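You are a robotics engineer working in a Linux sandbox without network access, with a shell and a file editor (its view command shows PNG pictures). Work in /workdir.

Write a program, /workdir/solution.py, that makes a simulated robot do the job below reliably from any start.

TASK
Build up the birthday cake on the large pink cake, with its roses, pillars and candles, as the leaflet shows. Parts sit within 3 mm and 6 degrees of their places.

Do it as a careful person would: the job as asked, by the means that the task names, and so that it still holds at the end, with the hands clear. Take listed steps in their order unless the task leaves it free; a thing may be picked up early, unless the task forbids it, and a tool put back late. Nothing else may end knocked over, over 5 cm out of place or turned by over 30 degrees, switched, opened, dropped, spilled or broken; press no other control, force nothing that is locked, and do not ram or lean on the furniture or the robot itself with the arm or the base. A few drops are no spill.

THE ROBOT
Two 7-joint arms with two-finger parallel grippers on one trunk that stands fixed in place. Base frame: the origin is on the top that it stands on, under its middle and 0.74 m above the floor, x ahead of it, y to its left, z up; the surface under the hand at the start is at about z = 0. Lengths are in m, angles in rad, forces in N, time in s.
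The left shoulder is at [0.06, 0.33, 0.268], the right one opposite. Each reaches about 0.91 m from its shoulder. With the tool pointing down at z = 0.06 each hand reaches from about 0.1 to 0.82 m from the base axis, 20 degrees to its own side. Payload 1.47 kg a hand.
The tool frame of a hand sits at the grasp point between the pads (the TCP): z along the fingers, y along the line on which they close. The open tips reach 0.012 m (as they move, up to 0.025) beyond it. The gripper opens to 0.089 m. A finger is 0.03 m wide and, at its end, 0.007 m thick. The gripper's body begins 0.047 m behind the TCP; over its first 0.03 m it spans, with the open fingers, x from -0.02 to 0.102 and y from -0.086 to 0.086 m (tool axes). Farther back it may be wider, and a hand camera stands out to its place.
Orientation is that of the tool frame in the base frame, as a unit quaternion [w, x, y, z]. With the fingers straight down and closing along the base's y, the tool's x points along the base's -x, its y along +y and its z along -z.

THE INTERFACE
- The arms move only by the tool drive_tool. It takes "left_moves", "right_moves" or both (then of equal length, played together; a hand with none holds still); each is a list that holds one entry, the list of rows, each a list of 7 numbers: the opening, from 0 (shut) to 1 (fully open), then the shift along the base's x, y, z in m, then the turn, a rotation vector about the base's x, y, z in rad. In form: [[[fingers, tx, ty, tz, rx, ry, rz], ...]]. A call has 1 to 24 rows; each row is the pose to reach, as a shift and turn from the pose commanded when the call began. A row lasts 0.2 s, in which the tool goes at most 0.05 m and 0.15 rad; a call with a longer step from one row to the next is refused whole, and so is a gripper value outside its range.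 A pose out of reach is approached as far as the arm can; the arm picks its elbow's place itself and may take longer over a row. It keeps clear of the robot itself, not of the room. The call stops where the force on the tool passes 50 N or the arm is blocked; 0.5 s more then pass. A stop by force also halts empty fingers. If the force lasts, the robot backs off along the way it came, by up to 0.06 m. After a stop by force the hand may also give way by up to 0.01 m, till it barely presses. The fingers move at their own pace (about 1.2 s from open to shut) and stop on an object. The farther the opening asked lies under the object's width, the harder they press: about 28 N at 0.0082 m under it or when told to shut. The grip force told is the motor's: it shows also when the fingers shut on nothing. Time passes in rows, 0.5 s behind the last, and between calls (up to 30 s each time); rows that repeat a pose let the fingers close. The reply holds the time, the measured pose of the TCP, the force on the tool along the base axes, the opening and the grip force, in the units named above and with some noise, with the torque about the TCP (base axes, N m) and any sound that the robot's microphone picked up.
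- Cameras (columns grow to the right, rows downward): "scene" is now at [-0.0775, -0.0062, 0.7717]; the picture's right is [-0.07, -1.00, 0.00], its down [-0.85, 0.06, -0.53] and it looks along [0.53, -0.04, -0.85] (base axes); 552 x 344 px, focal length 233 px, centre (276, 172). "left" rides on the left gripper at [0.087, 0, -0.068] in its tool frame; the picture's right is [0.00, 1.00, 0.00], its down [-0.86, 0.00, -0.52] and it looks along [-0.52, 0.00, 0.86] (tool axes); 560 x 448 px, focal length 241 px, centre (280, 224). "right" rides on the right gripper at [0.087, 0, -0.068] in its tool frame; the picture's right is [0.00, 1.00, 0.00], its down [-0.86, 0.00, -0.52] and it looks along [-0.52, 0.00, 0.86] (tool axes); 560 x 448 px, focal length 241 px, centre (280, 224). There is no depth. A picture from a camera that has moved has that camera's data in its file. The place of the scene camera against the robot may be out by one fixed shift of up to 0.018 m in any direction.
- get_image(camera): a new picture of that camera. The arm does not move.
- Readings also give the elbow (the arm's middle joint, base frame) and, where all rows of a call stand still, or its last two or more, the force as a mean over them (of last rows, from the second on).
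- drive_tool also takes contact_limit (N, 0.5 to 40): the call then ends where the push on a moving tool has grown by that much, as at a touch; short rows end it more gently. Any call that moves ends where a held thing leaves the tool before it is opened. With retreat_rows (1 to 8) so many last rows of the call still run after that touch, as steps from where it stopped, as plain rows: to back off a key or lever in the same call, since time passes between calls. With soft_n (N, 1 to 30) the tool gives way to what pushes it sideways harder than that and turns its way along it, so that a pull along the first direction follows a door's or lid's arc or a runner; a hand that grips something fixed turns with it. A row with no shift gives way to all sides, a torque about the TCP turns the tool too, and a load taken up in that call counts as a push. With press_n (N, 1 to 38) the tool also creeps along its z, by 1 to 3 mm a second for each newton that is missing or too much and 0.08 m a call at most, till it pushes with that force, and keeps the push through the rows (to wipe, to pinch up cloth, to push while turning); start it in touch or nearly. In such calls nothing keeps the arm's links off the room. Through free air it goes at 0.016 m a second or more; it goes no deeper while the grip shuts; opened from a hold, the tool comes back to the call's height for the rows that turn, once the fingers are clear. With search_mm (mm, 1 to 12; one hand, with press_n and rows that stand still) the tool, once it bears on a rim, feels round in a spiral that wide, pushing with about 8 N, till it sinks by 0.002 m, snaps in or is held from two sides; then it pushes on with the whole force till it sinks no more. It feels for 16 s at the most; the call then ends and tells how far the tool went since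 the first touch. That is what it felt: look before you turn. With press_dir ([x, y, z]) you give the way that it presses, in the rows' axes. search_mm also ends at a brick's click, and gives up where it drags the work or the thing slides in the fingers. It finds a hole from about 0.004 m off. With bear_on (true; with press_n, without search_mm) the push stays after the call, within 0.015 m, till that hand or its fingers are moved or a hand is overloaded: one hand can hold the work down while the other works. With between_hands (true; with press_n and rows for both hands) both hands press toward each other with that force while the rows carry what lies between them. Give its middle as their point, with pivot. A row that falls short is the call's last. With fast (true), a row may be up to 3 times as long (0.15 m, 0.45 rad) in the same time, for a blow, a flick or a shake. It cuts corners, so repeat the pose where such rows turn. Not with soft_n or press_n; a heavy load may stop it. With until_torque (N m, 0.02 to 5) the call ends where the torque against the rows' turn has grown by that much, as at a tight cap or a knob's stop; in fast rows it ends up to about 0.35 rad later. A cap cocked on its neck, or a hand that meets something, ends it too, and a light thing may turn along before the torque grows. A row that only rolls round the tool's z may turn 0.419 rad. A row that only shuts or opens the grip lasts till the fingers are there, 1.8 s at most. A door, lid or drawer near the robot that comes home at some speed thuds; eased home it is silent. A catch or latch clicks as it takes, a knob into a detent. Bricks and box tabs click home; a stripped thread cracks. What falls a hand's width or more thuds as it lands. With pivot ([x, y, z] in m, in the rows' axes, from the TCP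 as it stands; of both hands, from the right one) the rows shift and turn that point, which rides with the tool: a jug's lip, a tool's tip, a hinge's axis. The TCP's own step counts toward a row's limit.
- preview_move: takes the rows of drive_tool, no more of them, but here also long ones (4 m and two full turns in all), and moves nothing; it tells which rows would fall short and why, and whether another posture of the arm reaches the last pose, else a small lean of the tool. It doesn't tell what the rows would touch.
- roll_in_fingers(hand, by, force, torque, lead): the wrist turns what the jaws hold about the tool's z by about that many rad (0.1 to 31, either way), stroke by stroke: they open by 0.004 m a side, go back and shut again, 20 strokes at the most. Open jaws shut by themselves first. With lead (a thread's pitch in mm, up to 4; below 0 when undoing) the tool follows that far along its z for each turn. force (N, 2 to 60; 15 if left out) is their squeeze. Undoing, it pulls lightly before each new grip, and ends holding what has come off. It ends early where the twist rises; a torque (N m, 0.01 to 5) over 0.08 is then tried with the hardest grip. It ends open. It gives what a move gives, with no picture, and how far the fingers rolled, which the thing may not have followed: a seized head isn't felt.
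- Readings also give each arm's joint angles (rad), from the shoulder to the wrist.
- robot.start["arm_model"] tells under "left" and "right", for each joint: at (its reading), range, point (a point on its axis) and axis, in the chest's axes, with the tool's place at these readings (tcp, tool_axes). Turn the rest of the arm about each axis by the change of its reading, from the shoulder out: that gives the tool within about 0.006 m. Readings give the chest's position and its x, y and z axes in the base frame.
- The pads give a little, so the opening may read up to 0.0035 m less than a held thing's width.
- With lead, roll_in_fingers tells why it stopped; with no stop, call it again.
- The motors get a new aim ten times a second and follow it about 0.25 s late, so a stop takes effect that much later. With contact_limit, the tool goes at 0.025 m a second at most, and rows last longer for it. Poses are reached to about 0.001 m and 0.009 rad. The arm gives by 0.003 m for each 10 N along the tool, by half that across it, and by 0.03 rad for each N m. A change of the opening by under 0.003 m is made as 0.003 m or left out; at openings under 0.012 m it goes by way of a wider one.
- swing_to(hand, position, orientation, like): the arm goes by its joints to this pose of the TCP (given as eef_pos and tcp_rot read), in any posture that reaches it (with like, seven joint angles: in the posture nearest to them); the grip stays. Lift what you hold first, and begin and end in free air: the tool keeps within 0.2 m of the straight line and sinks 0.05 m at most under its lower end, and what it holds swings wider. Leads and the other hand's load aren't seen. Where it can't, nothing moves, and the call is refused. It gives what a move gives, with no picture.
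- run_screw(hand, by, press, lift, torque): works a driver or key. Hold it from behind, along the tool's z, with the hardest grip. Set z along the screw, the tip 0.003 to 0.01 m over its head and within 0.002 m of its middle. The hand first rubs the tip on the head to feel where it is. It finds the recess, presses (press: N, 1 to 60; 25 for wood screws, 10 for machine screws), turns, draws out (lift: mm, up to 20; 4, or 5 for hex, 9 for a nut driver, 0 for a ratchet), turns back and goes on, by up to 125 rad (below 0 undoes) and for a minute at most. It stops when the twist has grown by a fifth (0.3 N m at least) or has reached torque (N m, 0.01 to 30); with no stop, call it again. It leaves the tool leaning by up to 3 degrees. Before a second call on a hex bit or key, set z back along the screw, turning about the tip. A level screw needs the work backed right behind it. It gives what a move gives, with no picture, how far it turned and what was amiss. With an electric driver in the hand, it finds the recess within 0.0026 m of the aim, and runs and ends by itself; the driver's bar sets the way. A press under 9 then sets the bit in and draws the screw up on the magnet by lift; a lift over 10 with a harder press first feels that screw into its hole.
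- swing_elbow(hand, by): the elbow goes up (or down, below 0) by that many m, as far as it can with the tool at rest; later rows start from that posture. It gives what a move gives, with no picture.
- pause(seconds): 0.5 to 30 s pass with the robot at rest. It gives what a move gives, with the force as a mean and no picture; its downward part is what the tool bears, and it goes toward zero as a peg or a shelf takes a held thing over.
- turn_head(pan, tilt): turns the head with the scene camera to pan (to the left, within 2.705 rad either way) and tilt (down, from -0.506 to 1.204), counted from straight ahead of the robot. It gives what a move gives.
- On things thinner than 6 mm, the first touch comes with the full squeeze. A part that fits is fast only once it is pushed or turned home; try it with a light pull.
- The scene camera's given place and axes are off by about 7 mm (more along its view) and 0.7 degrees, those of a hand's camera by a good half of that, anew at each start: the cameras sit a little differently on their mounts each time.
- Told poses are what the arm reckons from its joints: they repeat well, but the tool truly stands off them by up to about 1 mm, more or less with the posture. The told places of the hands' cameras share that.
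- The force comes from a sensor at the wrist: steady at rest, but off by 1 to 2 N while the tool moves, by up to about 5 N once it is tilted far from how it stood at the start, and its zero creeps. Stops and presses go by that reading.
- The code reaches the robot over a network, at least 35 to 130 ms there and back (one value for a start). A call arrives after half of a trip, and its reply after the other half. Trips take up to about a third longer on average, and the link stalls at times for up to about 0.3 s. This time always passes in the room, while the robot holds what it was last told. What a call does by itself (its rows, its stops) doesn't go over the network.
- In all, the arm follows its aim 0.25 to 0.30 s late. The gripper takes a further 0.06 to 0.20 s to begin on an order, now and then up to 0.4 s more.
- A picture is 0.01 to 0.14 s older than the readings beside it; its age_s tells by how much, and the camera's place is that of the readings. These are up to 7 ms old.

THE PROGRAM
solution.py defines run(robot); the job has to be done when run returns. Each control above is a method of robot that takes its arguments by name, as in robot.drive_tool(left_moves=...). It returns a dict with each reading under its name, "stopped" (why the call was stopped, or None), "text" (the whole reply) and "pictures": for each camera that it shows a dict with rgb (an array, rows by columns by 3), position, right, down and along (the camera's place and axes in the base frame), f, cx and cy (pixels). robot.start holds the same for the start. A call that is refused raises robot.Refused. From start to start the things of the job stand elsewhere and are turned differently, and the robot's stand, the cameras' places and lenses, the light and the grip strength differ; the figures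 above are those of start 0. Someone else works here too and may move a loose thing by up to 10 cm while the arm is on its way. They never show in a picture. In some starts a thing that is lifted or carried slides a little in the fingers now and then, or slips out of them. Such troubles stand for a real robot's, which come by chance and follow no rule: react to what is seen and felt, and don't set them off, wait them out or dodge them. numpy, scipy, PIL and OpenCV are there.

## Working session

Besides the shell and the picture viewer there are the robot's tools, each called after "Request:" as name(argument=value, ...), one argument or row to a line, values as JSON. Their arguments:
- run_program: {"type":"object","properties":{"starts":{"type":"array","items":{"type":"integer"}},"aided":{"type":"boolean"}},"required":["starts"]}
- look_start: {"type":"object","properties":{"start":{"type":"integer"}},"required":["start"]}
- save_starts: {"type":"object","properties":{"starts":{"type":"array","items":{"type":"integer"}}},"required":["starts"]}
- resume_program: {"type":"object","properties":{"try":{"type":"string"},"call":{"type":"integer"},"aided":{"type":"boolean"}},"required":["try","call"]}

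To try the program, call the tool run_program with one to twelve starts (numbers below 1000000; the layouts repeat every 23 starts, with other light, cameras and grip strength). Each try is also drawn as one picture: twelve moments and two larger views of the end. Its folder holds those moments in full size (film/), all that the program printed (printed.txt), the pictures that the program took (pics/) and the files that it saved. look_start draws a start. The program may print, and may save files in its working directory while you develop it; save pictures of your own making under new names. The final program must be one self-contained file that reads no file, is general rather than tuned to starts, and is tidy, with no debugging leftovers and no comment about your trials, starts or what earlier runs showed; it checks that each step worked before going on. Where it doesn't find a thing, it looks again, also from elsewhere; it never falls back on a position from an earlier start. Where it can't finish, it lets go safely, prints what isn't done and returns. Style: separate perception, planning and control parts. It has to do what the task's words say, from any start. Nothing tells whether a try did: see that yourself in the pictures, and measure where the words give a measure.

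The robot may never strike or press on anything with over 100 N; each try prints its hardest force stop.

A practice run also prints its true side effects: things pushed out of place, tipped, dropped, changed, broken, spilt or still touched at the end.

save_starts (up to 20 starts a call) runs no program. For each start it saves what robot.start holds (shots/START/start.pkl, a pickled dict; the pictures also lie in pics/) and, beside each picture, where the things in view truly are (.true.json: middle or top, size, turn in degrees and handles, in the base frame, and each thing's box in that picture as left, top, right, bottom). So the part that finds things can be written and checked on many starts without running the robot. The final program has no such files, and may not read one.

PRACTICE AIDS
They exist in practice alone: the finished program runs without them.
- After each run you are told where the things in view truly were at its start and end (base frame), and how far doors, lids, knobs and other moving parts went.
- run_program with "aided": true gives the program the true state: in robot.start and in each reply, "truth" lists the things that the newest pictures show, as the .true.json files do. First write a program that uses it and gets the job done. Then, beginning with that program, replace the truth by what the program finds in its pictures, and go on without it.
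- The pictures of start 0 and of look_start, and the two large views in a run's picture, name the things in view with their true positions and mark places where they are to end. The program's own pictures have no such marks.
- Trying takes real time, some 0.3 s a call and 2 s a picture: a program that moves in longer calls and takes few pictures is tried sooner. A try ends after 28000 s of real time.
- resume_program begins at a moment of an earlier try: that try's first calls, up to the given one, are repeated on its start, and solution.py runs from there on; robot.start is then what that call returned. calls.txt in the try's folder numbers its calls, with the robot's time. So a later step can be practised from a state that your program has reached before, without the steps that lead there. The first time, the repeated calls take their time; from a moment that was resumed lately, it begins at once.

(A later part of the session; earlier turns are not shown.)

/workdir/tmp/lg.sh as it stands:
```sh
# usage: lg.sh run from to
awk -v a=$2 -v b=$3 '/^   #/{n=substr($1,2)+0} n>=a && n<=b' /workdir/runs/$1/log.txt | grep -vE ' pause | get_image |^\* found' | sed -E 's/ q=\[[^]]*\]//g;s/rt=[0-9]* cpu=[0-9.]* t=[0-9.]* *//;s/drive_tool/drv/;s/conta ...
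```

View /workdir/tmp/m.png

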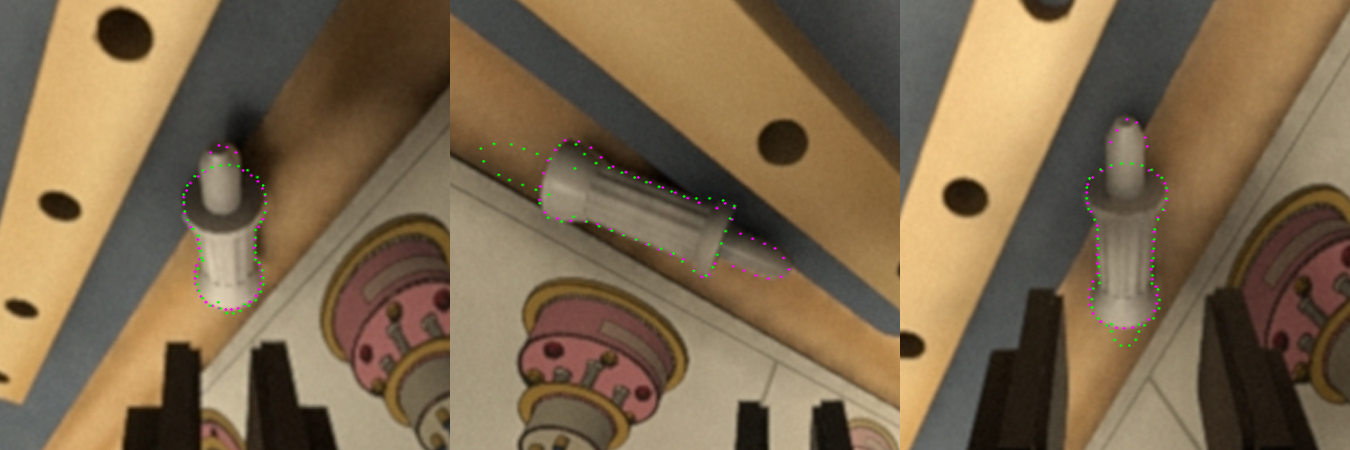

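```bash
cd /workdir; cat src/n_grasp.py src/r_motion.py
```

```text
# ======================================================================================
# Planning: taking parts and putting them down
# ======================================================================================

LEAST_GAP = 1.3 * MM
STAND_OFF, LIFT, HOVER = 55 * MM, 45 * MM, 20 * MM
Move = collections.namedtuple('Move', 'cost hand hold opening tool joints')
Move.__doc__ = """A hand's pose at a part, the part's pose in the hand, and the postures from there back to free air."""


def spins(count):
    return frame(about(2, np.linspace(0, 2 * np.pi, count, endpoint=False)))


def backed(tools, distances):
    """The tool poses (n, 4, 4), drawn back along the fingers by each of the distances."""
    return tools[:, None] @ frame(origin=-np.outer(distances, UP))


def drawn_back(tool, distance):
    return shifted(tool, -distance * tool[:3, 2])


def raised(poses, heights):
    return shifted(poses[:, None], np.outer(heights, UP))


@functools.cache
def holds_of(shape):
    """Ways to pinch a shape: its poses in the tool frame, the widths between the pads, and their costs."""
    pitch, depth, across, inset = grid(np.radians(np.arange(-170, 181, 10)), shape.grips,
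                                       np.array([-9, 0, 9]) * MM, [min(4.5 * MM, shape.radius - 2 * MM), 8 * MM, 13 * MM]).T
    widths = np.round(2 * shape.radius_at(depth), 4)
    tips, axes = finger_reach(widths), about(1, pitch)
    holds = frame(axes, np.c_[across, 0 * across, tips - inset] - axes[..., 2] * depth[:, None])
    levels = np.linspace(0, shape.length, 73)
    line = transform(holds, np.outer(levels, UP))
    within = np.minimum(PAD_HALF_WIDTH - np.abs(line[..., 0]), tips[:, None] - line[..., 2])
    excess = 2 * shape.radius_at(levels) - widths[:, None]
    bearing = np.where(np.abs(excess) < 1.2 * MM, np.clip(within, 0, 7 * MM), 0)
    costs = 0.6 * ramp(bearing.max(1), 7 * MM, 4 * MM) + 0.4 * ramp(bearing.sum(1) * levels[1], 6e-5, 1e-5)
    costs += 0.6 * ramp(widths, 0.6 * shape.radius_at(shape.grips[0]) * 2, 0)
    usable = ~((within > -3 * MM) & (excess > 1.5 * MM)).any(1) & (line[..., 2].min(1) > -28 * MM)
    return holds[usable], widths[usable], costs[usable]


def endwise_holds(shape):
    """The same for holds with one pad on either end, which serve to fetch a part out of a corner."""
    across, inset = grid(np.array([-10, -5, 0, 5, 10]) * MM, np.array([5, 8]) * MM).T
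    origins = np.c_[across, np.full(len(inset), shape.length / 2), finger_reach(shape.length) - inset]
    return frame(about(0, np.pi / 2), origins), np.full(len(inset), shape.length), 1.5 + ramp(np.abs(across), 0, 15 * MM)


def pinched(hold, shape):
    """The hold that results when the pads shut on a part: it comes to lie midway between them."""
    endwise = abs(hold[1, 2]) > 0.7
    axis = unit(hold[:3, 2] * ([0, 1, 0] if endwise else [1, 0, 1]))
    depth = shape.length / 2 if endwise else np.clip((UP * finger_reach(0.02) - hold[:3, 3]) @ hold[:3, 2], 0, shape.length)
    axes = axes_along(axis, UP if endwise else np.cross([0, 1, 0], axis))
    return frame(axes, (hold[:3, 3] + hold[:3, 2] * depth) * [1, 0, 1] - axis * depth)


def release_opening(shape, holds):
    """How far the fingers open to leave a part in each of the holds."""
    endwise = np.abs(holds[..., 1, 2]) > 0.7
    return np.where(endwise, shape.length, 2 * shape.radius_at(shape.grips).max()) + 9 * MM


def probes(seat, tool, count, span):
    """Motions by which to try a seat: none at first, then small ones round the aim. The plate is turned as well."""
    along = azimuth_of(tool[:3, 1]) + np.pi / 2
    motions = frame(origin=span * direction(along + np.radians([0, 180, 60, 240, 120, 300])))
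    if seat.shape is PLATE:
        turns = seat.pose @ frame(about(2, np.array([1.3, -1.3]) * span / norm(FEET[0, :2]))) @ inverse(seat.pose)
        motions = np.concatenate([turns, motions])
    return [frame(), *motions[:count]]


class Handling:
    """Chooses how to take a part so that it can also be put where it has to go.

    `whim` blurs the costs, so that a way that has failed is not chosen over and over.
    """

    def __init__(self, planner):
        self.planner, self.world, self.whim = planner, planner.world, 0.0

    def rate(self, hand, paths, openings, ignore):
        """Which paths (n, k, 4, 4) the hand can follow: indices, joints (m, k, 7), and costs for want of room.

        A path's first pose is its tightest.
        """
        index, gaps = np.arange(len(paths)), np.full(len(paths), World.ROOM)
        for step in range(paths.shape[1]):
            for opening in np.unique(openings[index]):
                rows, body = index[openings[index] == opening], hand_balls(opening)
                room = self.world.clearance(transform(paths[rows, step], body[:, :3]), body[:, 3], ignore)
                gaps[rows] = np.minimum(gaps[rows], room)
            index = index[gaps[index] >= LEAST_GAP]
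        kept, joints = self.planner.tracks(hand, paths[index])
        index = index[kept]
        for end in (0, -1):
            if len(index):
                room = self.planner.clearance(hand, joints[:, end], hand_balls(WIDEST)[-40:], None, ignore)
                index, joints = index[room > 4 * MM], joints[room > 4 * MM]
        tightness = 2 * ramp(gaps[index], 4 * MM, LEAST_GAP) + 0.8 * ramp(gaps[index], 10 * MM, 3 * MM)
        return index, joints, tightness + strain(joints).max(1, initial=0)

    def cheapest(self, hand, holds, kinds, paths, openings, costs, count, ignore=()):
        """Up to `count` moves of different kinds, cheapest first; each path comes with its hold, kind, opening and cost."""
        tools = paths[:, 0]
        costs = costs + 0.5 * (1 + tools[:, 2, 2]) + 1.5 * self.planner.crowding(hand, tools)
        costs += self.planner.random.normal(0, self.whim, len(costs))
        lowest = transform(tools, hand_balls(openings.min())[::12, :3])[..., 2].min(1)
        order = np.flatnonzero((tools[:, 2, 2] < 0.1) & (lowest > 0))
        order, best = order[np.argsort(costs[order])], {}
        for batch in np.split(order, range(300, len(order), 300)) if len(order) else ():
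            if len(best) >= count and costs[batch[0]] + 0.5 > sorted(move.cost for move in best.values())[count - 1]:
                break
            batch = batch[self.planner.arms[hand].postures(tools[batch])[1].any(-1)]
            for i, joints, extra in zip(*self.rate(hand, paths[batch], openings[batch], ignore)):
                i = batch[i]
                if kinds[i] not in best or costs[i] + extra < best[kinds[i]].cost:
                    best[kinds[i]] = Move(costs[i] + extra, hand, holds[i], openings[i], tools[i], joints)
        return sorted(best.values(), key=lambda move: move.cost)[:count]

    def picks(self, hand, thing, holds, widths, costs, count):
        """The cheapest moves that take the thing in one of the holds."""
        number, spin, slack = grid(range(len(holds)), range(24), [0, 1]).T
        tools = thing.pose @ spins(24)[spin] @ inverse(holds)[number]
        paths = np.concatenate([backed(tools, [0, 12 * MM, 28 * MM]), raised(tools, [LIFT]), backed(tools, [STAND_OFF])], 1)
        openings = np.minimum(widths[number] + np.array([6.5, 15])[slack] * MM, WIDEST)
        return self.cheapest(hand, holds[number], number, paths, openings, costs[number] + 0.4 * (1 - slack), count)

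    def eased(self, hand, tool, pick):
        """The pose for a pick after a last look: the given one, or one as near to it as there is room for."""
        turned = frame(pick.tool[:3, :3], tool[:3, 3] + (tool - pick.tool)[:3, 2] * finger_reach(pick.opening))
        tools = np.vstack([[tool, turned], raised(turned[None], [0.7 * MM, 1.5 * MM])[0], [pick.tool]])
        index = self.rate(hand, backed(tools, [0, 12 * MM]), np.full(len(tools), pick.opening), ())[0]
        return tools[index.min()] if len(index) else turned

    def puts(self, hand, thing, holds, hold_costs, goals, costs, rise, count=1):
        """The cheapest moves that bring the thing down to different goals in one of the holds."""
        number, goal = grid(range(len(holds)), range(len(goals))).T
        paths = raised(goals[goal] @ inverse(holds)[number], [0, rise / 3, rise])
        openings = release_opening(thing.shape, holds)[number]
        return self.cheapest(hand, holds[number], goal, paths, openings, hold_costs[number] + costs[goal], count, [thing])

    def insertion(self, hand, thing, holds, hold_costs, seats, now=None):
        """A move into one of the seats, or None: all the way if there is room for the fingers, else far enough to stand.

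        Seats far from the robot are favoured, as the near ones would bar the way to them. If the
        thing's pose is given as `now`, it is turned about its axis as little as may be.
        """
        entry, poses = thing.shape.entry, np.array([seat.pose for seat in seats])
        if now is not None and thing.shape is not PLATE:
            poses = frame(axes_along(-UP, now[:3, 0]), poses[:, :3, 3])
        goals = (poses[:, None] @ spins(4 if thing.shape is PLATE else 24)).reshape(-1, 4, 4)
        costs = 20 * thing.shape.length * ramp(goals[:, 0, 3] - poses[:, 0, 3].max(), 0, -0.06)
        if now is not None:
            costs += 1.5 * np.sqrt(angle_between(goals[:, :3, 0], now[:3, 0] * [1, 1, 0]))
        shorts = np.array([0, entry - 11 * MM] if entry > 15 * MM else [0])
        costs = np.add.outer(costs, 0.9 * (shorts > 0)).ravel()
        goals = raised(goals, shorts).reshape(-1, 4, 4)
        return next(iter(self.puts(hand, thing, holds, hold_costs, goals, costs, entry + LIFT)), None)

    def tamping(self, thing, seat):
        """A move that sets the shut fingers of either hand on top of a part in its seat, or None."""
        holds = frame(about(1, np.radians([0, 20, -20])), UP * finger_reach(0))
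        number, spin = grid(range(len(holds)), range(24)).T
        paths = raised((seat.pose @ spins(24))[spin] @ inverse(holds)[number], [0, LIFT / 3, LIFT])
        moves = [move for hand in HANDS
                 for move in self.cheapest(hand, holds[number], number, paths, np.zeros(len(paths)), 2.0 * (number > 0), 1, [thing])]
        return min(moves, key=lambda move: move.cost, default=None)

    def layings(self, hand, thing, holds, hold_costs, spots, count):
        """Moves that leave the thing at one of the spots: lying if the hold allows that, the plate on its feet."""
        shape = thing.shape
        slopes = [-np.pi / 2] if shape is PLATE else [0, 0.45, -0.45, -0.9, -1.4]
        spot, heading, slope, roll = grid(range(len(spots)), np.arange(8) * np.pi / 4, slopes, np.arange(4) * np.pi / 2).T
        places = spots[spot.astype(int)]
        axes = direction(azimuth_of(places - self.planner.arms[hand].shoulder) + heading, slope)
        lowest = (np.outer(np.sin(slope), shape.depths) - np.outer(np.cos(slope), shape.radii)).min(1) - shape.feet
        tops = places - axes * [1, 1, 0] * shape.length / 2 + np.outer(1.5 * MM - lowest, UP)
        goals = frame(axes_along(axes, direction(heading, 1.5)) @ about(2, roll), tops)
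        return self.puts(hand, thing, holds, hold_costs, goals, 2 * np.abs(slope) + 0.03 * spot, LIFT, count)

    def free_spots(self, hand, board, thing, count=8):
        """Roomy places on the mat or just beside it that suit the hand, best first."""
        spots = transform(board, grid(np.arange(-0.38, 0.39, 0.02), np.arange(-0.22, 0.11, 0.02), [0]))
        level = np.stack([level_under(spots + 0.04 * way, [self.world.mat()]) for way in circle(8)])
        spots = (spots * [1, 1, 0] + level[0, :, None] * UP)[np.ptp(level, axis=0) == 0]
        room = self.world.room(spots + 0.02 * UP, [thing])
        span = norm((spots - self.planner.arms[hand].shoulder)[:, :2])
        room -= max(thing.shape.radius - 0.015, 0)
        costs = ramp(room, 0.09, 0.04) + 3 * np.abs(span - 0.48) + 10 * (room < 0.045)
        costs += 3 * ramp(norm((spots - transform(board, STAND_PLACE[None]))[:, :2]), 0.2, 0.14)
        chosen = []
        while len(chosen) < count:
            chosen.append(spots[costs.argmin()])
            costs = costs + 2 * ramp(norm(spots - chosen[-1]), 0.06, 0)
        return np.array(chosen)

    def ways_out(self, thing):
        """Level shifts that take a part from its corner into the open without running into anything, and their costs."""
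        headings, lengths = circle(24), np.arange(13) * 12 * MM
        shifts = (headings[:, None] * lengths[:, None]).reshape(-1, 3)
        balls = thing.shape.balls(thing.pose)
        gaps = self.world.clearance(balls[:, :3] + shifts[:, None], balls[:, 3], [thing]).reshape(len(headings), -1)
        levels = level_under(thing.middle + shifts, [self.world.mat()]).reshape(gaps.shape)
        passable = (gaps > np.minimum(gaps[:, :1], 0) - 3 * MM) & (levels == levels[:, :1])
        passable = np.logical_and.accumulate(passable, 1).ravel() & (norm(shifts) > 20 * MM)
        line = thing.top + np.outer(np.linspace(0, thing.shape.length, 5), thing.axis)
        room = self.world.room(line + shifts[:, None], [thing]).min(1) - thing.shape.radius
        return shifts[passable], (4 * ramp(room, 30 * MM, 0) + 12 * norm(shifts))[passable]

    def dragging(self, thing):
        """A move that sets the finger tips on top of a part, and the shift by which to drag it; or None."""
        shifts, costs = self.ways_out(thing)
        depth = min(thing.shape.grips, key=lambda grip: abs(grip - thing.shape.middle))
        radius = thing.shape.radius_at(depth)
        way, gap, flip, lean = grid(range(len(shifts)), [1, 0], [0, np.pi], [0, 0.3, -0.3]).T
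        way, openings = way.astype(int), np.round(gap * radius, 3) * (radius > 6 * MM)
        touch = thing.point(depth) + np.outer(np.sqrt(radius ** 2 - openings ** 2 / 4), UP)
        tips = np.c_[PAD_HALF_WIDTH * np.sign(lean), 0 * lean, -finger_reach(openings)]
        tools = upright(touch, azimuth_of(thing.axis) + flip) @ frame(about(1, lean)) @ frame(origin=tips)
        paths = np.concatenate([shifted(tools[:, None], shifts[way, None] * np.linspace(0, 1, 4)[:, None]),
                                raised(shifted(tools, shifts[way]), [LIFT]), raised(tools, [LIFT])], 1)
        costs = costs[way] + (1 - gap) + 3 * np.abs(lean)
        moves = [move for hand in HANDS if len(way) for move in self.cheapest(hand, shifts[way], way, paths, openings, costs, 1, [thing])]
        return min(((move._replace(hold=None), move.hold) for move in moves), key=lambda plan: plan[0].cost, default=None)

    def paired(self, thing, onward, inserting):
        """The cheapest pick, by either hand, and the put that `onward(hand, holds, costs)` finds for it; or None."""
        holds, widths, costs = holds_of(thing.shape)
        if not inserting:
            holds, widths, costs = map(np.concatenate, zip(holds_of(thing.shape), endwise_holds(thing.shape)))
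        pitches = angle_between(holds[:, :3, 2], UP)
        apt = pitches < (1.65 if inserting else np.inf)
        costs = costs + 0.5 * (pitches if inserting else np.abs(pitches - np.pi / 2))
        for count in (25, len(holds)):
            pairs = []
            for hand in HANDS:
                picks = self.picks(hand, thing, holds[apt], widths[apt], costs[apt], count)
                put = picks and onward(hand, np.array([pick.hold for pick in picks]), np.array([pick.cost for pick in picks]))
                pairs += [(pick, put) for pick in picks if put and (pick.hold == put.hold).all()]
            if pairs:
                return min(pairs, key=lambda pair: pair[1].cost)
        return None


# ======================================================================================
# Control: moving the arms
# ======================================================================================

MOST_ROWS = 24


class Setback(Exception):
    """A step did not work out; the job may try it another way."""


class NoWay(Setback):
    """An arm cannot get where it is wanted."""


class Lost(Setback):
    """A thing of the shape is not at the spot where it was expected."""

    def __init__(self, shape, spot):
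        super().__init__(f'a {shape.name} is missing')
        self.shape, self.spot = shape, spot


class Arms:
    """Moves the two arms and keeps their latest readings."""

    def __init__(self, robot, planner):
        self.robot, self.planner, self.reading = robot, planner, robot.start
        self.rested = False
        self.asked = {hand: WIDEST for hand in HANDS}
        self.load = {hand: np.zeros((0, 4)) for hand in HANDS}
        self.mounts = {hand: MOUNT for hand in HANDS}
        self.casts = {hand: np.zeros(3, np.float32) for hand in HANDS}

    def pose(self, hand):
        turn = Rotation.from_quat(np.roll(self.reading[hand + '_tcp_rot'], -1))
        return frame(turn.as_matrix(), self.reading[hand + '_eef_pos'])

    def joints(self, hand):
        return np.array(self.reading[hand + '_joint angles'])

    def opening(self, hand):
        return float(self.reading[hand + '_opening'])

    def force(self, hand):
        return np.array(self.reading.get(hand + '_mean force', self.reading[hand + '_force']))

    def body(self, hand):
        """The hand and what it holds, as balls in the tool frame."""
        return np.vstack([hand_balls(self.opening(hand)), self.load[hand]])

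    def occupied(self, hand):
        return self.planner.occupied(hand, self.joints(hand), self.body(hand))

    def picture(self, hand):
        """A picture from a hand, or from the head for None, once the arms have come to rest."""
        if not self.rested:
            self.rest()
        camera = hand or 'scene'
        view = View(self.robot.get_image(camera=camera)['pictures'][camera], hand)
        if hand:
            view.tool = frame(view.pose[:3, :3] @ MOUNT[:3, :3].T, self.pose(hand)[:3, 3])
            view.pose = view.tool @ self.mounts[hand]
            view.tints -= self.casts[hand]
        for side in HANDS:
            view.robot += self.planner.arms[side].solids(self.joints(side), self.pose(side), self.opening(side))
        return view

    def rest(self):
        self.reading, self.rested = self.robot.pause(seconds=0.5), True

    def drive(self, paths, **options):
        """Takes each hand through its poses, one to a row; tells whether it was stopped on the way."""
        moves = {}
        for hand, poses in paths.items():
            now = self.pose(hand)
            turns = rotation_vector(poses[:, :3, :3] @ now[:3, :3].T)
            grip = np.full(len(poses), self.asked[hand] / WIDEST)
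            moves[hand + '_moves'] = [np.c_[grip, poses[:, :3, 3] - now[:3, 3], turns].tolist()]
        try:
            self.reading, self.rested = self.robot.drive_tool(**moves, **options), False
        except self.robot.Refused as refusal:
            raise NoWay(f'a move was refused: {refusal}') from refusal
        return bool(self.reading['stopped'])

    def slide(self, hand, goal, pace=25 * MM, rests=0, **options):
        return self.slide_all({hand: goal}, pace, rests, **options)

    def slide_all(self, goals, pace, rests=0, **options):
        """Moves each tool along a straight line and keeps it there for some rows; tells whether it was stopped."""
        rows = min(max(steps_between(self.pose(hand), goal, pace, 0.1) for hand, goal in goals.items()), MOST_ROWS - rests)
        shares = np.minimum(np.arange(1, rows + rests + 1) / rows, 1)
        return self.drive({hand: blend(self.pose(hand), goal, shares) for hand, goal in goals.items()}, **options)

    def bear(self, start, goal, pace, **options):
        """Moves both hands as one, so that what they bear goes gently from one pose to another; tells of a stop."""
        calls = steps_between(start, goal, pace * (MOST_ROWS - 1), 0.5)
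        for begin, end in itertools.pairwise(blend(start, goal, np.linspace(0, 1, calls + 1))):
            rows = np.clip(steps_between(begin, end, pace, 0.025), 3, MOST_ROWS - 1)
            speeds = np.r_[np.minimum(np.minimum(np.arange(rows), np.arange(rows)[::-1]) + 1, 3), 0]
            motions = blend(begin, end, np.cumsum(speeds) / speeds.sum()) @ inverse(begin)
            if self.drive({hand: motions @ self.pose(hand) for hand in HANDS}, **options):
                return True
        return False

    def grip(self, hand, opening):
        """Drives the fingers to an opening and returns the one that they reach."""
        self.asked[hand] = opening
        self.drive({hand: self.pose(hand)[None]})
        return self.opening(hand)

    def press(self, hand, height, most):
        """Pushes the tool down to a height, making up for the arm's give, with about `most` newtons at most.

        It ends unloaded, and returns by how much it stayed above that height.
        """
        idle, give = self.force(hand)[2], 0.0
        for _ in range(4):
            spare = most - (self.force(hand)[2] - idle)
            goal = shifted(self.pose(hand), UP * (height - self.pose(hand)[2, 3]))
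            stopped = self.slide(hand, goal, 1.5 * MM, 2, contact_limit=float(np.clip(spare, 3, 30)))
            short = self.pose(hand)[2, 3] - height
            give = 0.0 if stopped else give + short
            if stopped or short < 0.4 * MM or self.force(hand)[2] - idle > most - 2:
                break
        if give > 0.5 * MM:
            self.slide(hand, shifted(self.pose(hand), UP * min(give, 5 * MM)))
        return short

    def swing(self, hand, joints, pose=None, splits=3):
        """Goes straight through the joints' space, in halves where the tool would stray too far."""
        now = self.joints(hand)
        if pose is None:
            pose = self.planner.arms[hand].forward(joints[None])[0][0]
        if not splits or self.planner.is_direct(hand, now, joints):
            turn = np.roll(Rotation.from_matrix(pose[:3, :3]).as_quat(), 1)
            self.rested = False
            try:
                self.reading = self.robot.swing_to(hand=hand, position=pose[:3, 3].tolist(),
                                                   orientation=turn.tolist(), like=joints.tolist())
            except self.robot.Refused as refusal:
                if not splits:
                    raise NoWay(f'the {hand} arm cannot swing there: {refusal}') from refusal
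            else:
                if self.reading['stopped']:
                    raise Setback(f'the {hand} arm was stopped: {self.reading["stopped"]}')
                return
        self.swing(hand, (now + joints) / 2, None, splits - 1)
        self.swing(hand, joints, pose, splits - 1)

    def go(self, hand, pose, track, may_shift_other=True):
        """Takes the hand to a pose in free air, moving the other arm aside if it is in the way.

        `track` is the posture for that pose, or several that the hand is about to take, ending with that one.
        """
        body, other, track = self.body(hand), OTHER[hand], np.atleast_2d(track)
        rival, now, joints, route = self.occupied(other), self.joints(hand), track[-1], None
        if self.planner.apart(*self.planner.arms[hand].balls(track, body), rival).min() > ROUTE_GAP:
            route = self.planner.route(hand, now, joints, body, rival)
        if route is None and may_shift_other and (alone := self.planner.route(hand, now, joints, body, None)) is not None:
            way = np.vstack([track, *(np.linspace(a, b, 4) for a, b in zip([now, *alone], alone))])
            self.step_aside(other, self.planner.occupied(hand, way, body))
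            route = self.planner.route(hand, now, joints, body, self.occupied(other))
        if route is None:
            raise NoWay(f'no free way for the {hand} arm')
        for via in route[:-1]:
            self.swing(hand, via)
        self.swing(hand, joints, pose)

    def step_aside(self, hand, keep_off=np.zeros((0, 4))):
        """Parks the hand, fingers down, well away from the given balls."""
        arm = self.planner.arms[hand]
        outward = np.sign(arm.shoulder[1])
        swivel, span, height, yaw = grid(np.arange(-0.4, 1.3, 0.2), [0.25, 0.35, 0.45], [0.25, 0.33, 0.42], [-1, 0, 1]).T
        places = arm.shoulder * [1, 1, 0] + direction(outward * swivel) * span[:, None] + height[:, None] * UP
        poses = upright(places, outward * swivel + yaw)
        for berth in (0.07, 0.03, 0.0):
            found = self.planner.choose(hand, poses, np.zeros(len(poses)), self.joints(hand), self.body(hand),
                                        keep_off + [0, 0, 0, berth])
            if found:
                break
        self.go_to_any(found, may_shift_other=False)

    def park(self):
        """Takes both hands up and away from the work, as far as there is a way."""
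        for hand in sorted(HANDS, key=lambda hand: -self.pose(hand)[2, 3]):
            with contextlib.suppress(NoWay):
                self.step_aside(hand, self.occupied(OTHER[hand]))

    def go_to_any(self, options, may_shift_other=True):
        """Goes to the cheapest of the options (cost, hand, pose, joints) that has a free way; returns its hand."""
        for _, hand, pose, joints in sorted(options, key=lambda option: option[0]):
            try:
                self.go(hand, pose, joints, may_shift_other)
                return hand
            except NoWay:
                continue
        raise NoWay('no free way for an arm')
```

```bash
cd /workdir; bash tmp/lg.sh 019_start19 490 680 170 | grep -v '#.* drv.*w=' | grep -v '^ #.* sw' | head -90
```

```text
* offset left 492 [-0.2 -0. 0.2] 0.43 0.47 d=0.15 el=40
* height 1.0 0.52
* SEATED pillar at [0.467 0.132 0.101] err [-0.2 -0.7 -0.1] tilt 0/0
* height 0.5 0.45
* height 0.8 0.5
* height 1.3 0.54
* height 0.3 0.51
* NOTE R
== STATE 495 plate 1 t=720.2 rt=1106
* inspect plate at [ 0.49 -0.03 0.03] err [-0.7 -1.3 0.4] tilt 0/0
* -> at [ 0.49 -0.03 0.03] err [-0.6 -1. -0.2] tilt 0/0 [499, 502]
* plan plate l b0 t0 w27 c0.3 > l b0 t0 w21 c0.3
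* check at [ 0.49 -0.03 0.029] err [-0.6 -0.7 -0.6] tilt 0/0 507
* MOVED separator plate [ 0.491 -0.029 0.03 ] [0.498 0.16 0.176] 0 None
* offset left 518 [ 0.5 1.6 -0.3] 0.53 0.27 d=0.16 el=57
* held at [0.497 0.16 0.175] err [-1.1 0.1 -0.7] tilt 1/0 fit 0.35 moved [-0.3 -0.5 -0.7] 0.8
* feet 0.31 65.93849266522625
* offset left 529 [-0.1 -0.1 0.1] 0.58 0.27 d=0.16 el=58
* offset right 532 [ 0.5 -0.8 -1.2] 0.47 0.79 d=0.18 el=19
* offset right 537 [-0.1 -0.5 -1. ] 0.46 0.79 d=0.18 el=20
* held at [0.497 0.161 0.182] err [-0.3 0.2 4.2] tilt 1/1 fit 0.32 moved [0.1 0.2 5.4] 0.4
* feet 0.11 12.085798986717007
* MOVED separator plate [0.498 0.16 0.176] [0.498 0.16 0.172] 0 None
* offset left 540 [-0.2 0.9 0.1] 0.53 0.29 d=0.15 el=56
* held at [0.497 0.16 0.176] err [-0.9 0.2 4.3] tilt 0/0 fit 0.32 moved [ 0.3 0.3 -0. ] 0.2
* feet 0.04 6.729513942191602
!! TROUBLE Setback the plate's feet do not show
== STATE 549 plate 1 t=789.8 rt=1200
* offset left 552 [ 0.1 0. -0. ] 0.52 0.28 d=0.15 el=56
* held at [0.497 0.161 0.175] err [-0.8 0. 4.4] tilt 0/0 fit 0.30 moved [ 0.7 -0. -0.7] 0.4
* feet 0.05 15.158162285276845
!! TROUBLE Setback the plate's feet do not show
== STATE 561 plate 1 t=802.5 rt=1222
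* offset left 566 [0.4 0.1 0. ] 0.55 0.28 d=0.15 el=57
* held at [0.497 0.161 0.176] err [-0.5 1.2 4.9] tilt 0/1 fit 0.24 moved [ 0.2 -0. -0.3] 0.5
* feet 0.05 69.56303989306394
!! TROUBLE Setback the plate's feet do not show
== STATE 571 plate 1 t=819.5 rt=1250
== STATE 579 plate 1 t=831.2 rt=1265
* inspect plate at [0.292 0.548 0.024] err [-0.2 -0.2 3.9] tilt 0/0
* MOVED separator plate [0.498 0.16 0.172] [0.292 0.548 0.02 ] 0 None
* MOVED cake leaflet [ 0.172 -0.032 0.133] [ 0.189 -0.002 0.133] 0 None
* -> at [0.292 0.548 0.019] err [-0.2 -0.2 -0.5] tilt 0/0 [582, 585]
* plan plate l b0 t0 w27 c-0.5 > l b0 t0 w21 c-0.9
* check at [0.292 0.548 0.019] err [-0.4 -0.1 -0.8] tilt 0/0 589
* MOVED separator plate [0.292 0.548 0.02 ] [0.497 0.162 0.176] 1 None
* offset left 600 [-0.1 -0.2 -0.1] 0.56 0.28 d=0.16 el=58
* held at [0.497 0.163 0.176] err [0.5 0.9 0.4] tilt 2/1 fit 0.44 moved [0.3 0.9 0.4] 1.5
* feet 0.0 42.74368584709697
!! TROUBLE Setback the plate's feet do not show
== STATE 601 plate 1 t=858.6 rt=1298
* offset left 605 [ 0.3 -0.4 0.2] 0.54 0.26 d=0.16 el=57
* held at [0.496 0.161 0.176] err [-0.6 0. -0.6] tilt 0/1 fit 0.45 moved [-0.3 -0.2 -0.3] 0.5
* feet 0.0 43.216420716437966
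!! TROUBLE Setback the plate's feet do not show
== STATE 606 plate 1 t=868.2 rt=1313
* offset left 609 [-0.1 0. -0. ] 0.54 0.27 d=0.16 el=57
* held at [0.497 0.16 0.176] err [-0.4 -0.3 0.3] tilt 1/0 fit 0.46 moved [-0.4 -0.5 -0.2] 0.8
* feet 0.0 43.22270340336331
!! TROUBLE Setback the plate's feet do not show
== STATE 610 plate 1 t=873.3 rt=1321
== STATE 618 plate 1 t=885.8 rt=1338
* inspect plate at [0.292 0.548 0.02 ] err [0.7 0. 0.2] tilt 0/0
* MOVED separator plate [0.497 0.162 0.176] [0.291 0.548 0.02 ] 0 None
* -> at [0.292 0.547 0.019] err [ 1. -0.5 -0.7] tilt 0/0 [621, 624]
* plan plate l b10 t10 w27 c-1.5 > l b10 t10 w21 c-2.2
* check at [0.291 0.547 0.019] err [-0.2 -1. -0.7] tilt 0/0 628
* MOVED separator plate [0.291 0.548 0.02 ] [0.498 0.161 0.177] 0 None
* offset left 639 [-0.1 -0.4 0.3] 0.5 0.37 d=0.15 el=50
* held at [0.498 0.16 0.177] err [-0.4 -0.9 0.1] tilt 0/0 fit 0.45 moved [-0.2 -0.1 -0.3] 0.5
* feet 0.0 43.04965563655341
!! TROUBLE Setback the plate's feet do not show
== STATE 640 plate 1 t=914.3 rt=1378
!! TROUBLE NoWay no free way for an arm
== STATE 642 plate 1 t=918.8 rt=1386
* offset left 646 [ 0.2 0.2 -0.2] 0.5 0.36 d=0.15 el=49
* held at [0.497 0.161 0.176] err [ 0.1 -0.2 -0.5] tilt 0/0 fit 0.42 moved [ 0.1 0. -0.2] 0.5
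* feet 0.0 42.80914305626581
!! TROUBLE Setback the plate's feet do not show
== STATE 647 plate 1 t=927.3 rt=1400
== STATE 655 plate 1 t=939.1 rt=1416
* inspect plate at [0.289 0.488 0.019] err [-0.2 -0.3 -0.6] tilt 0/0
* MOVED separator plate [0.498 0.161 0.177] [0.289 0.488 0.02 ] 0 None
* -> at [0.289 0.488 0.019] err [-0.3 -0.2 -0.7] tilt 0/0 [658, 661]
* plan plate l b10 t10 w27 c-2.5 > l b10 t10 w21 c-4.7
* check at [0.288 0.488 0.019] err [-0.6 -0.4 -1. ] tilt 0/0 665
* MOVED separator plate [0.289 0.488 0.02 ] [0.498 0.16 0.176] 0 None
* offset left 676 [-0.8 0.6 0.6] 0.5 0.31 d=0.15 el=53
* held at [0.497 0.161 0.176] err [-0.5 0.8 0.3] tilt 1/0 fit 0.33 moved [-0.5 0.1 0.6] 1.4
* feet 0.0 43.16047261640873
```

```bash
cd /workdir; bash tmp/lg.sh 019_start19 515 602 150 | grep '#' | cut -c1-130 | head -70; python3 - <<'E'
import glob
print(sorted(int(p.split('view')[1][:-4]) for p in glob.glob('/workdir/runs/019_start19/view*.pkl'))[-40:])
E
```

```text
 #515 sw left p=[0.4961, 0.1589, 0.2288] F=[0.1, 0.0, -1.3] w=0.012
 #516 drv left n=4 d=[ -0. 0.7 -25. ] p=[0.4968, 0.1604, 0.2037] F=[-0.2, 0.3, -0.9] w=0.012
 #519 sw right p=[0.4554, 0.0561, 0.2089] F=[0.2, 0.1, -0.2] w=0.0312
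 #522 sw right p=[0.4799, -0.0607, 0.0838] F=[0.3, -0.3, -0.1] w=0.0312
 #523 sw right p=[0.5775, -0.1281, 0.1137] F=[0.3, 0.5, -0.2] w=0.0312
 #524 sw right p=[0.462, 0.0558, 0.1999] F=[0.8, -0.2, -0.6] w=0.0312
 #527 drv left n=5 d=[-0.2 1.3 1.1] p=[0.4961, 0.1619, 0.2051] F=[0.0, 0.0, -0.7] w=0.012
 #530 sw right p=[0.5158, 0.0502, 0.21] F=[0.3, 0.5, 0.5] w=0.0312
 #533 sw right p=[0.6577, -0.1207, 0.1362] F=[0.4, 0.0, -0.9] w=0.0312
 #534 sw right p=[0.5545, -0.0614, 0.0983] F=[0.3, 0.2, -0.5] w=0.0312
 #535 sw right p=[0.4808, 0.0554, 0.2201] F=[0.2, 0.1, -0.1] w=0.0312
 #538 drv left n=4 d=[ 0.5 -1.1 -5.8] p=[0.4965, 0.1604, 0.1991] F=[0.4, -0.1, -0.8] w=0.012
 #541 sw right p=[0.4546, 0.0555, 0.2087] F=[0.3, 0.2, -0.3] w=0.0312
 #544 sw right p=[0.481, -0.0615, 0.0847] F=[0.6, 0.1, -0.2] w=0.0312
 #545 sw right p=[0.578, -0.127, 0.1155] F=[0.0, -0.2, 0.0] w=0.0312
 #546 sw right p=[0.462, 0.0552, 0.1999] F=[0.4, 0.3, 0.1] w=0.0312
 #550 drv left n=2 d=[-0.2 1.2 0.1] p=[0.4964, 0.1616, 0.199] F=[0.2, -0.2, -0.7] w=0.012
 #553 sw right p=[0.5163, 0.0504, 0.2086] F=[-0.1, 1.1, 0.2] w=0.0312
 #556 sw right p=[0.6582, -0.1219, 0.1348] F=[0.4, 0.3, -0.2] w=0.0312
 #557 sw right p=[0.5553, -0.0627, 0.0961] F=[0.4, -0.1, -0.1] w=0.0312
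 #558 sw right p=[0.4805, 0.055, 0.219] F=[0.5, -0.2, -0.4] w=0.0312
 #562 sw right p=[0.4749, -0.1555, 0.3303] F=[0.2, -0.3, -0.3] w=0.0312
 #563 sw left p=[0.4975, 0.1616, 0.2249] F=[0.3, 0.0, -1.1] w=0.012
 #564 drv left n=4 d=[ -0.2 -0.3 -25.6] p=[0.4969, 0.1617, 0.1989] F=[0.2, 0.4, -0.5] w=0.012
 #567 sw right p=[0.5369, -0.0618, 0.2212] F=[0.4, 0.1, -0.4] w=0.0312
 #568 sw right p=[0.4857, 0.0401, 0.1784] F=[0.1, 0.3, -0.3] w=0.0312
 #572 sw left p=[0.405, 0.5067, 0.2288] F=[0.1, -0.2, -1.1] w=0.012
 #573 sw left p=[0.2901, 0.5469, 0.0884] F=[0.0, -0.4, -0.7] w=0.012
 #575 drv left n=2 d=[ 0.2 0.3 -29.9] p=[0.291, 0.5476, 0.0582] F=[0.1, 0.1, -0.7] w=0.012
 #576 drv cl=3.0 left n=9 d=[ -0.3 -0.3 -15.3] p=[0.2912, 0.5474, 0.0468] F=[0.3, 0.1, -0.8] w=0.012 STOPPED r9 as much as was ask
 #577 drv left n=1 d=[0. 0. 0.] p=[0.2912, 0.5474, 0.0467] F=[0.27, 0.05, -0.3] w=0.0208
 #578 drv left n=3 d=[ 0. 0. 15.] p=[0.291, 0.547, 0.0619] F=[0.2, -0.2, -0.2] w=0.0208
 #579 drv left n=2 d=[ 0.2 0.4 29.9] p=[0.2913, 0.5475, 0.0922] F=[0.2, 0.0, -0.3] w=0.0208
 #580 sw left p=[0.262, 0.5665, 0.1578] F=[0.1, 0.1, -0.5] w=0.0208
 #583 sw left p=[0.3278, 0.5357, 0.1563] F=[0.3, 0.0, -0.3] w=0.0208
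 #586 drv left n=1 d=[0. 0. 0.] p=[0.3275, 0.536, 0.1574] F=[0.17, 0.19, -0.42] w=0.0269
 #587 sw left p=[0.2918, 0.5483, 0.1019] F=[0.0, -0.3, -0.2] w=0.0269
 #590 drv left n=3 d=[ -0.4 -0.2 -33.2] p=[0.2908, 0.5476, 0.0684] F=[0.6, 0.3, -0.3] w=0.0269
 #591 drv cl=4.0 left n=8 d=[ 0.8 0.3 -21.8] p=[0.2924, 0.548, 0.0469] F=[-0.03, 0.05, -0.35] w=0.0269
 #592 drv left n=1 d=[0. 0. 0.] p=[0.2925, 0.5482, 0.047] F=[0.2, 0.06, -0.2] w=0.012
 #593 drv cl=14.0 left n=3 d=[ 0. 0. 15.] p=[0.2919, 0.5479, 0.0621] F=[0.5, 0.3, -0.7] w=0.012
 #594 drv left n=2 d=[-0.3 -0. 29.5] p=[0.2916, 0.548, 0.0917] F=[0.4, 0.0, -0.9] w=0.012
 #596 sw left p=[0.4063, 0.5067, 0.2382] F=[0.4, -0.3, -0.9] w=0.012
 #597 sw left p=[0.4969, 0.1601, 0.2286] F=[0.1, -0.5, -0.6] w=0.012
 #598 drv left n=4 d=[ 0.2 1.1 -24.8] p=[0.497, 0.162, 0.2037] F=[0.5, 0.2, -0.8] w=0.012
 #602 sw left p=[0.4978, 0.1617, 0.229] F=[0.4, 0.0, -0.4] w=0.012
[456, 460, 463, 468, 479, 483, 492, 495, 499, 502, 507, 518, 521, 526, 529, 532, 537, 540, 543, 548, 552, 555, 560, 566, 570, 582, 585, 589, 600, 605, 609, 621, 624, 628, 639, 646, 658, 661, 665, 676]
```

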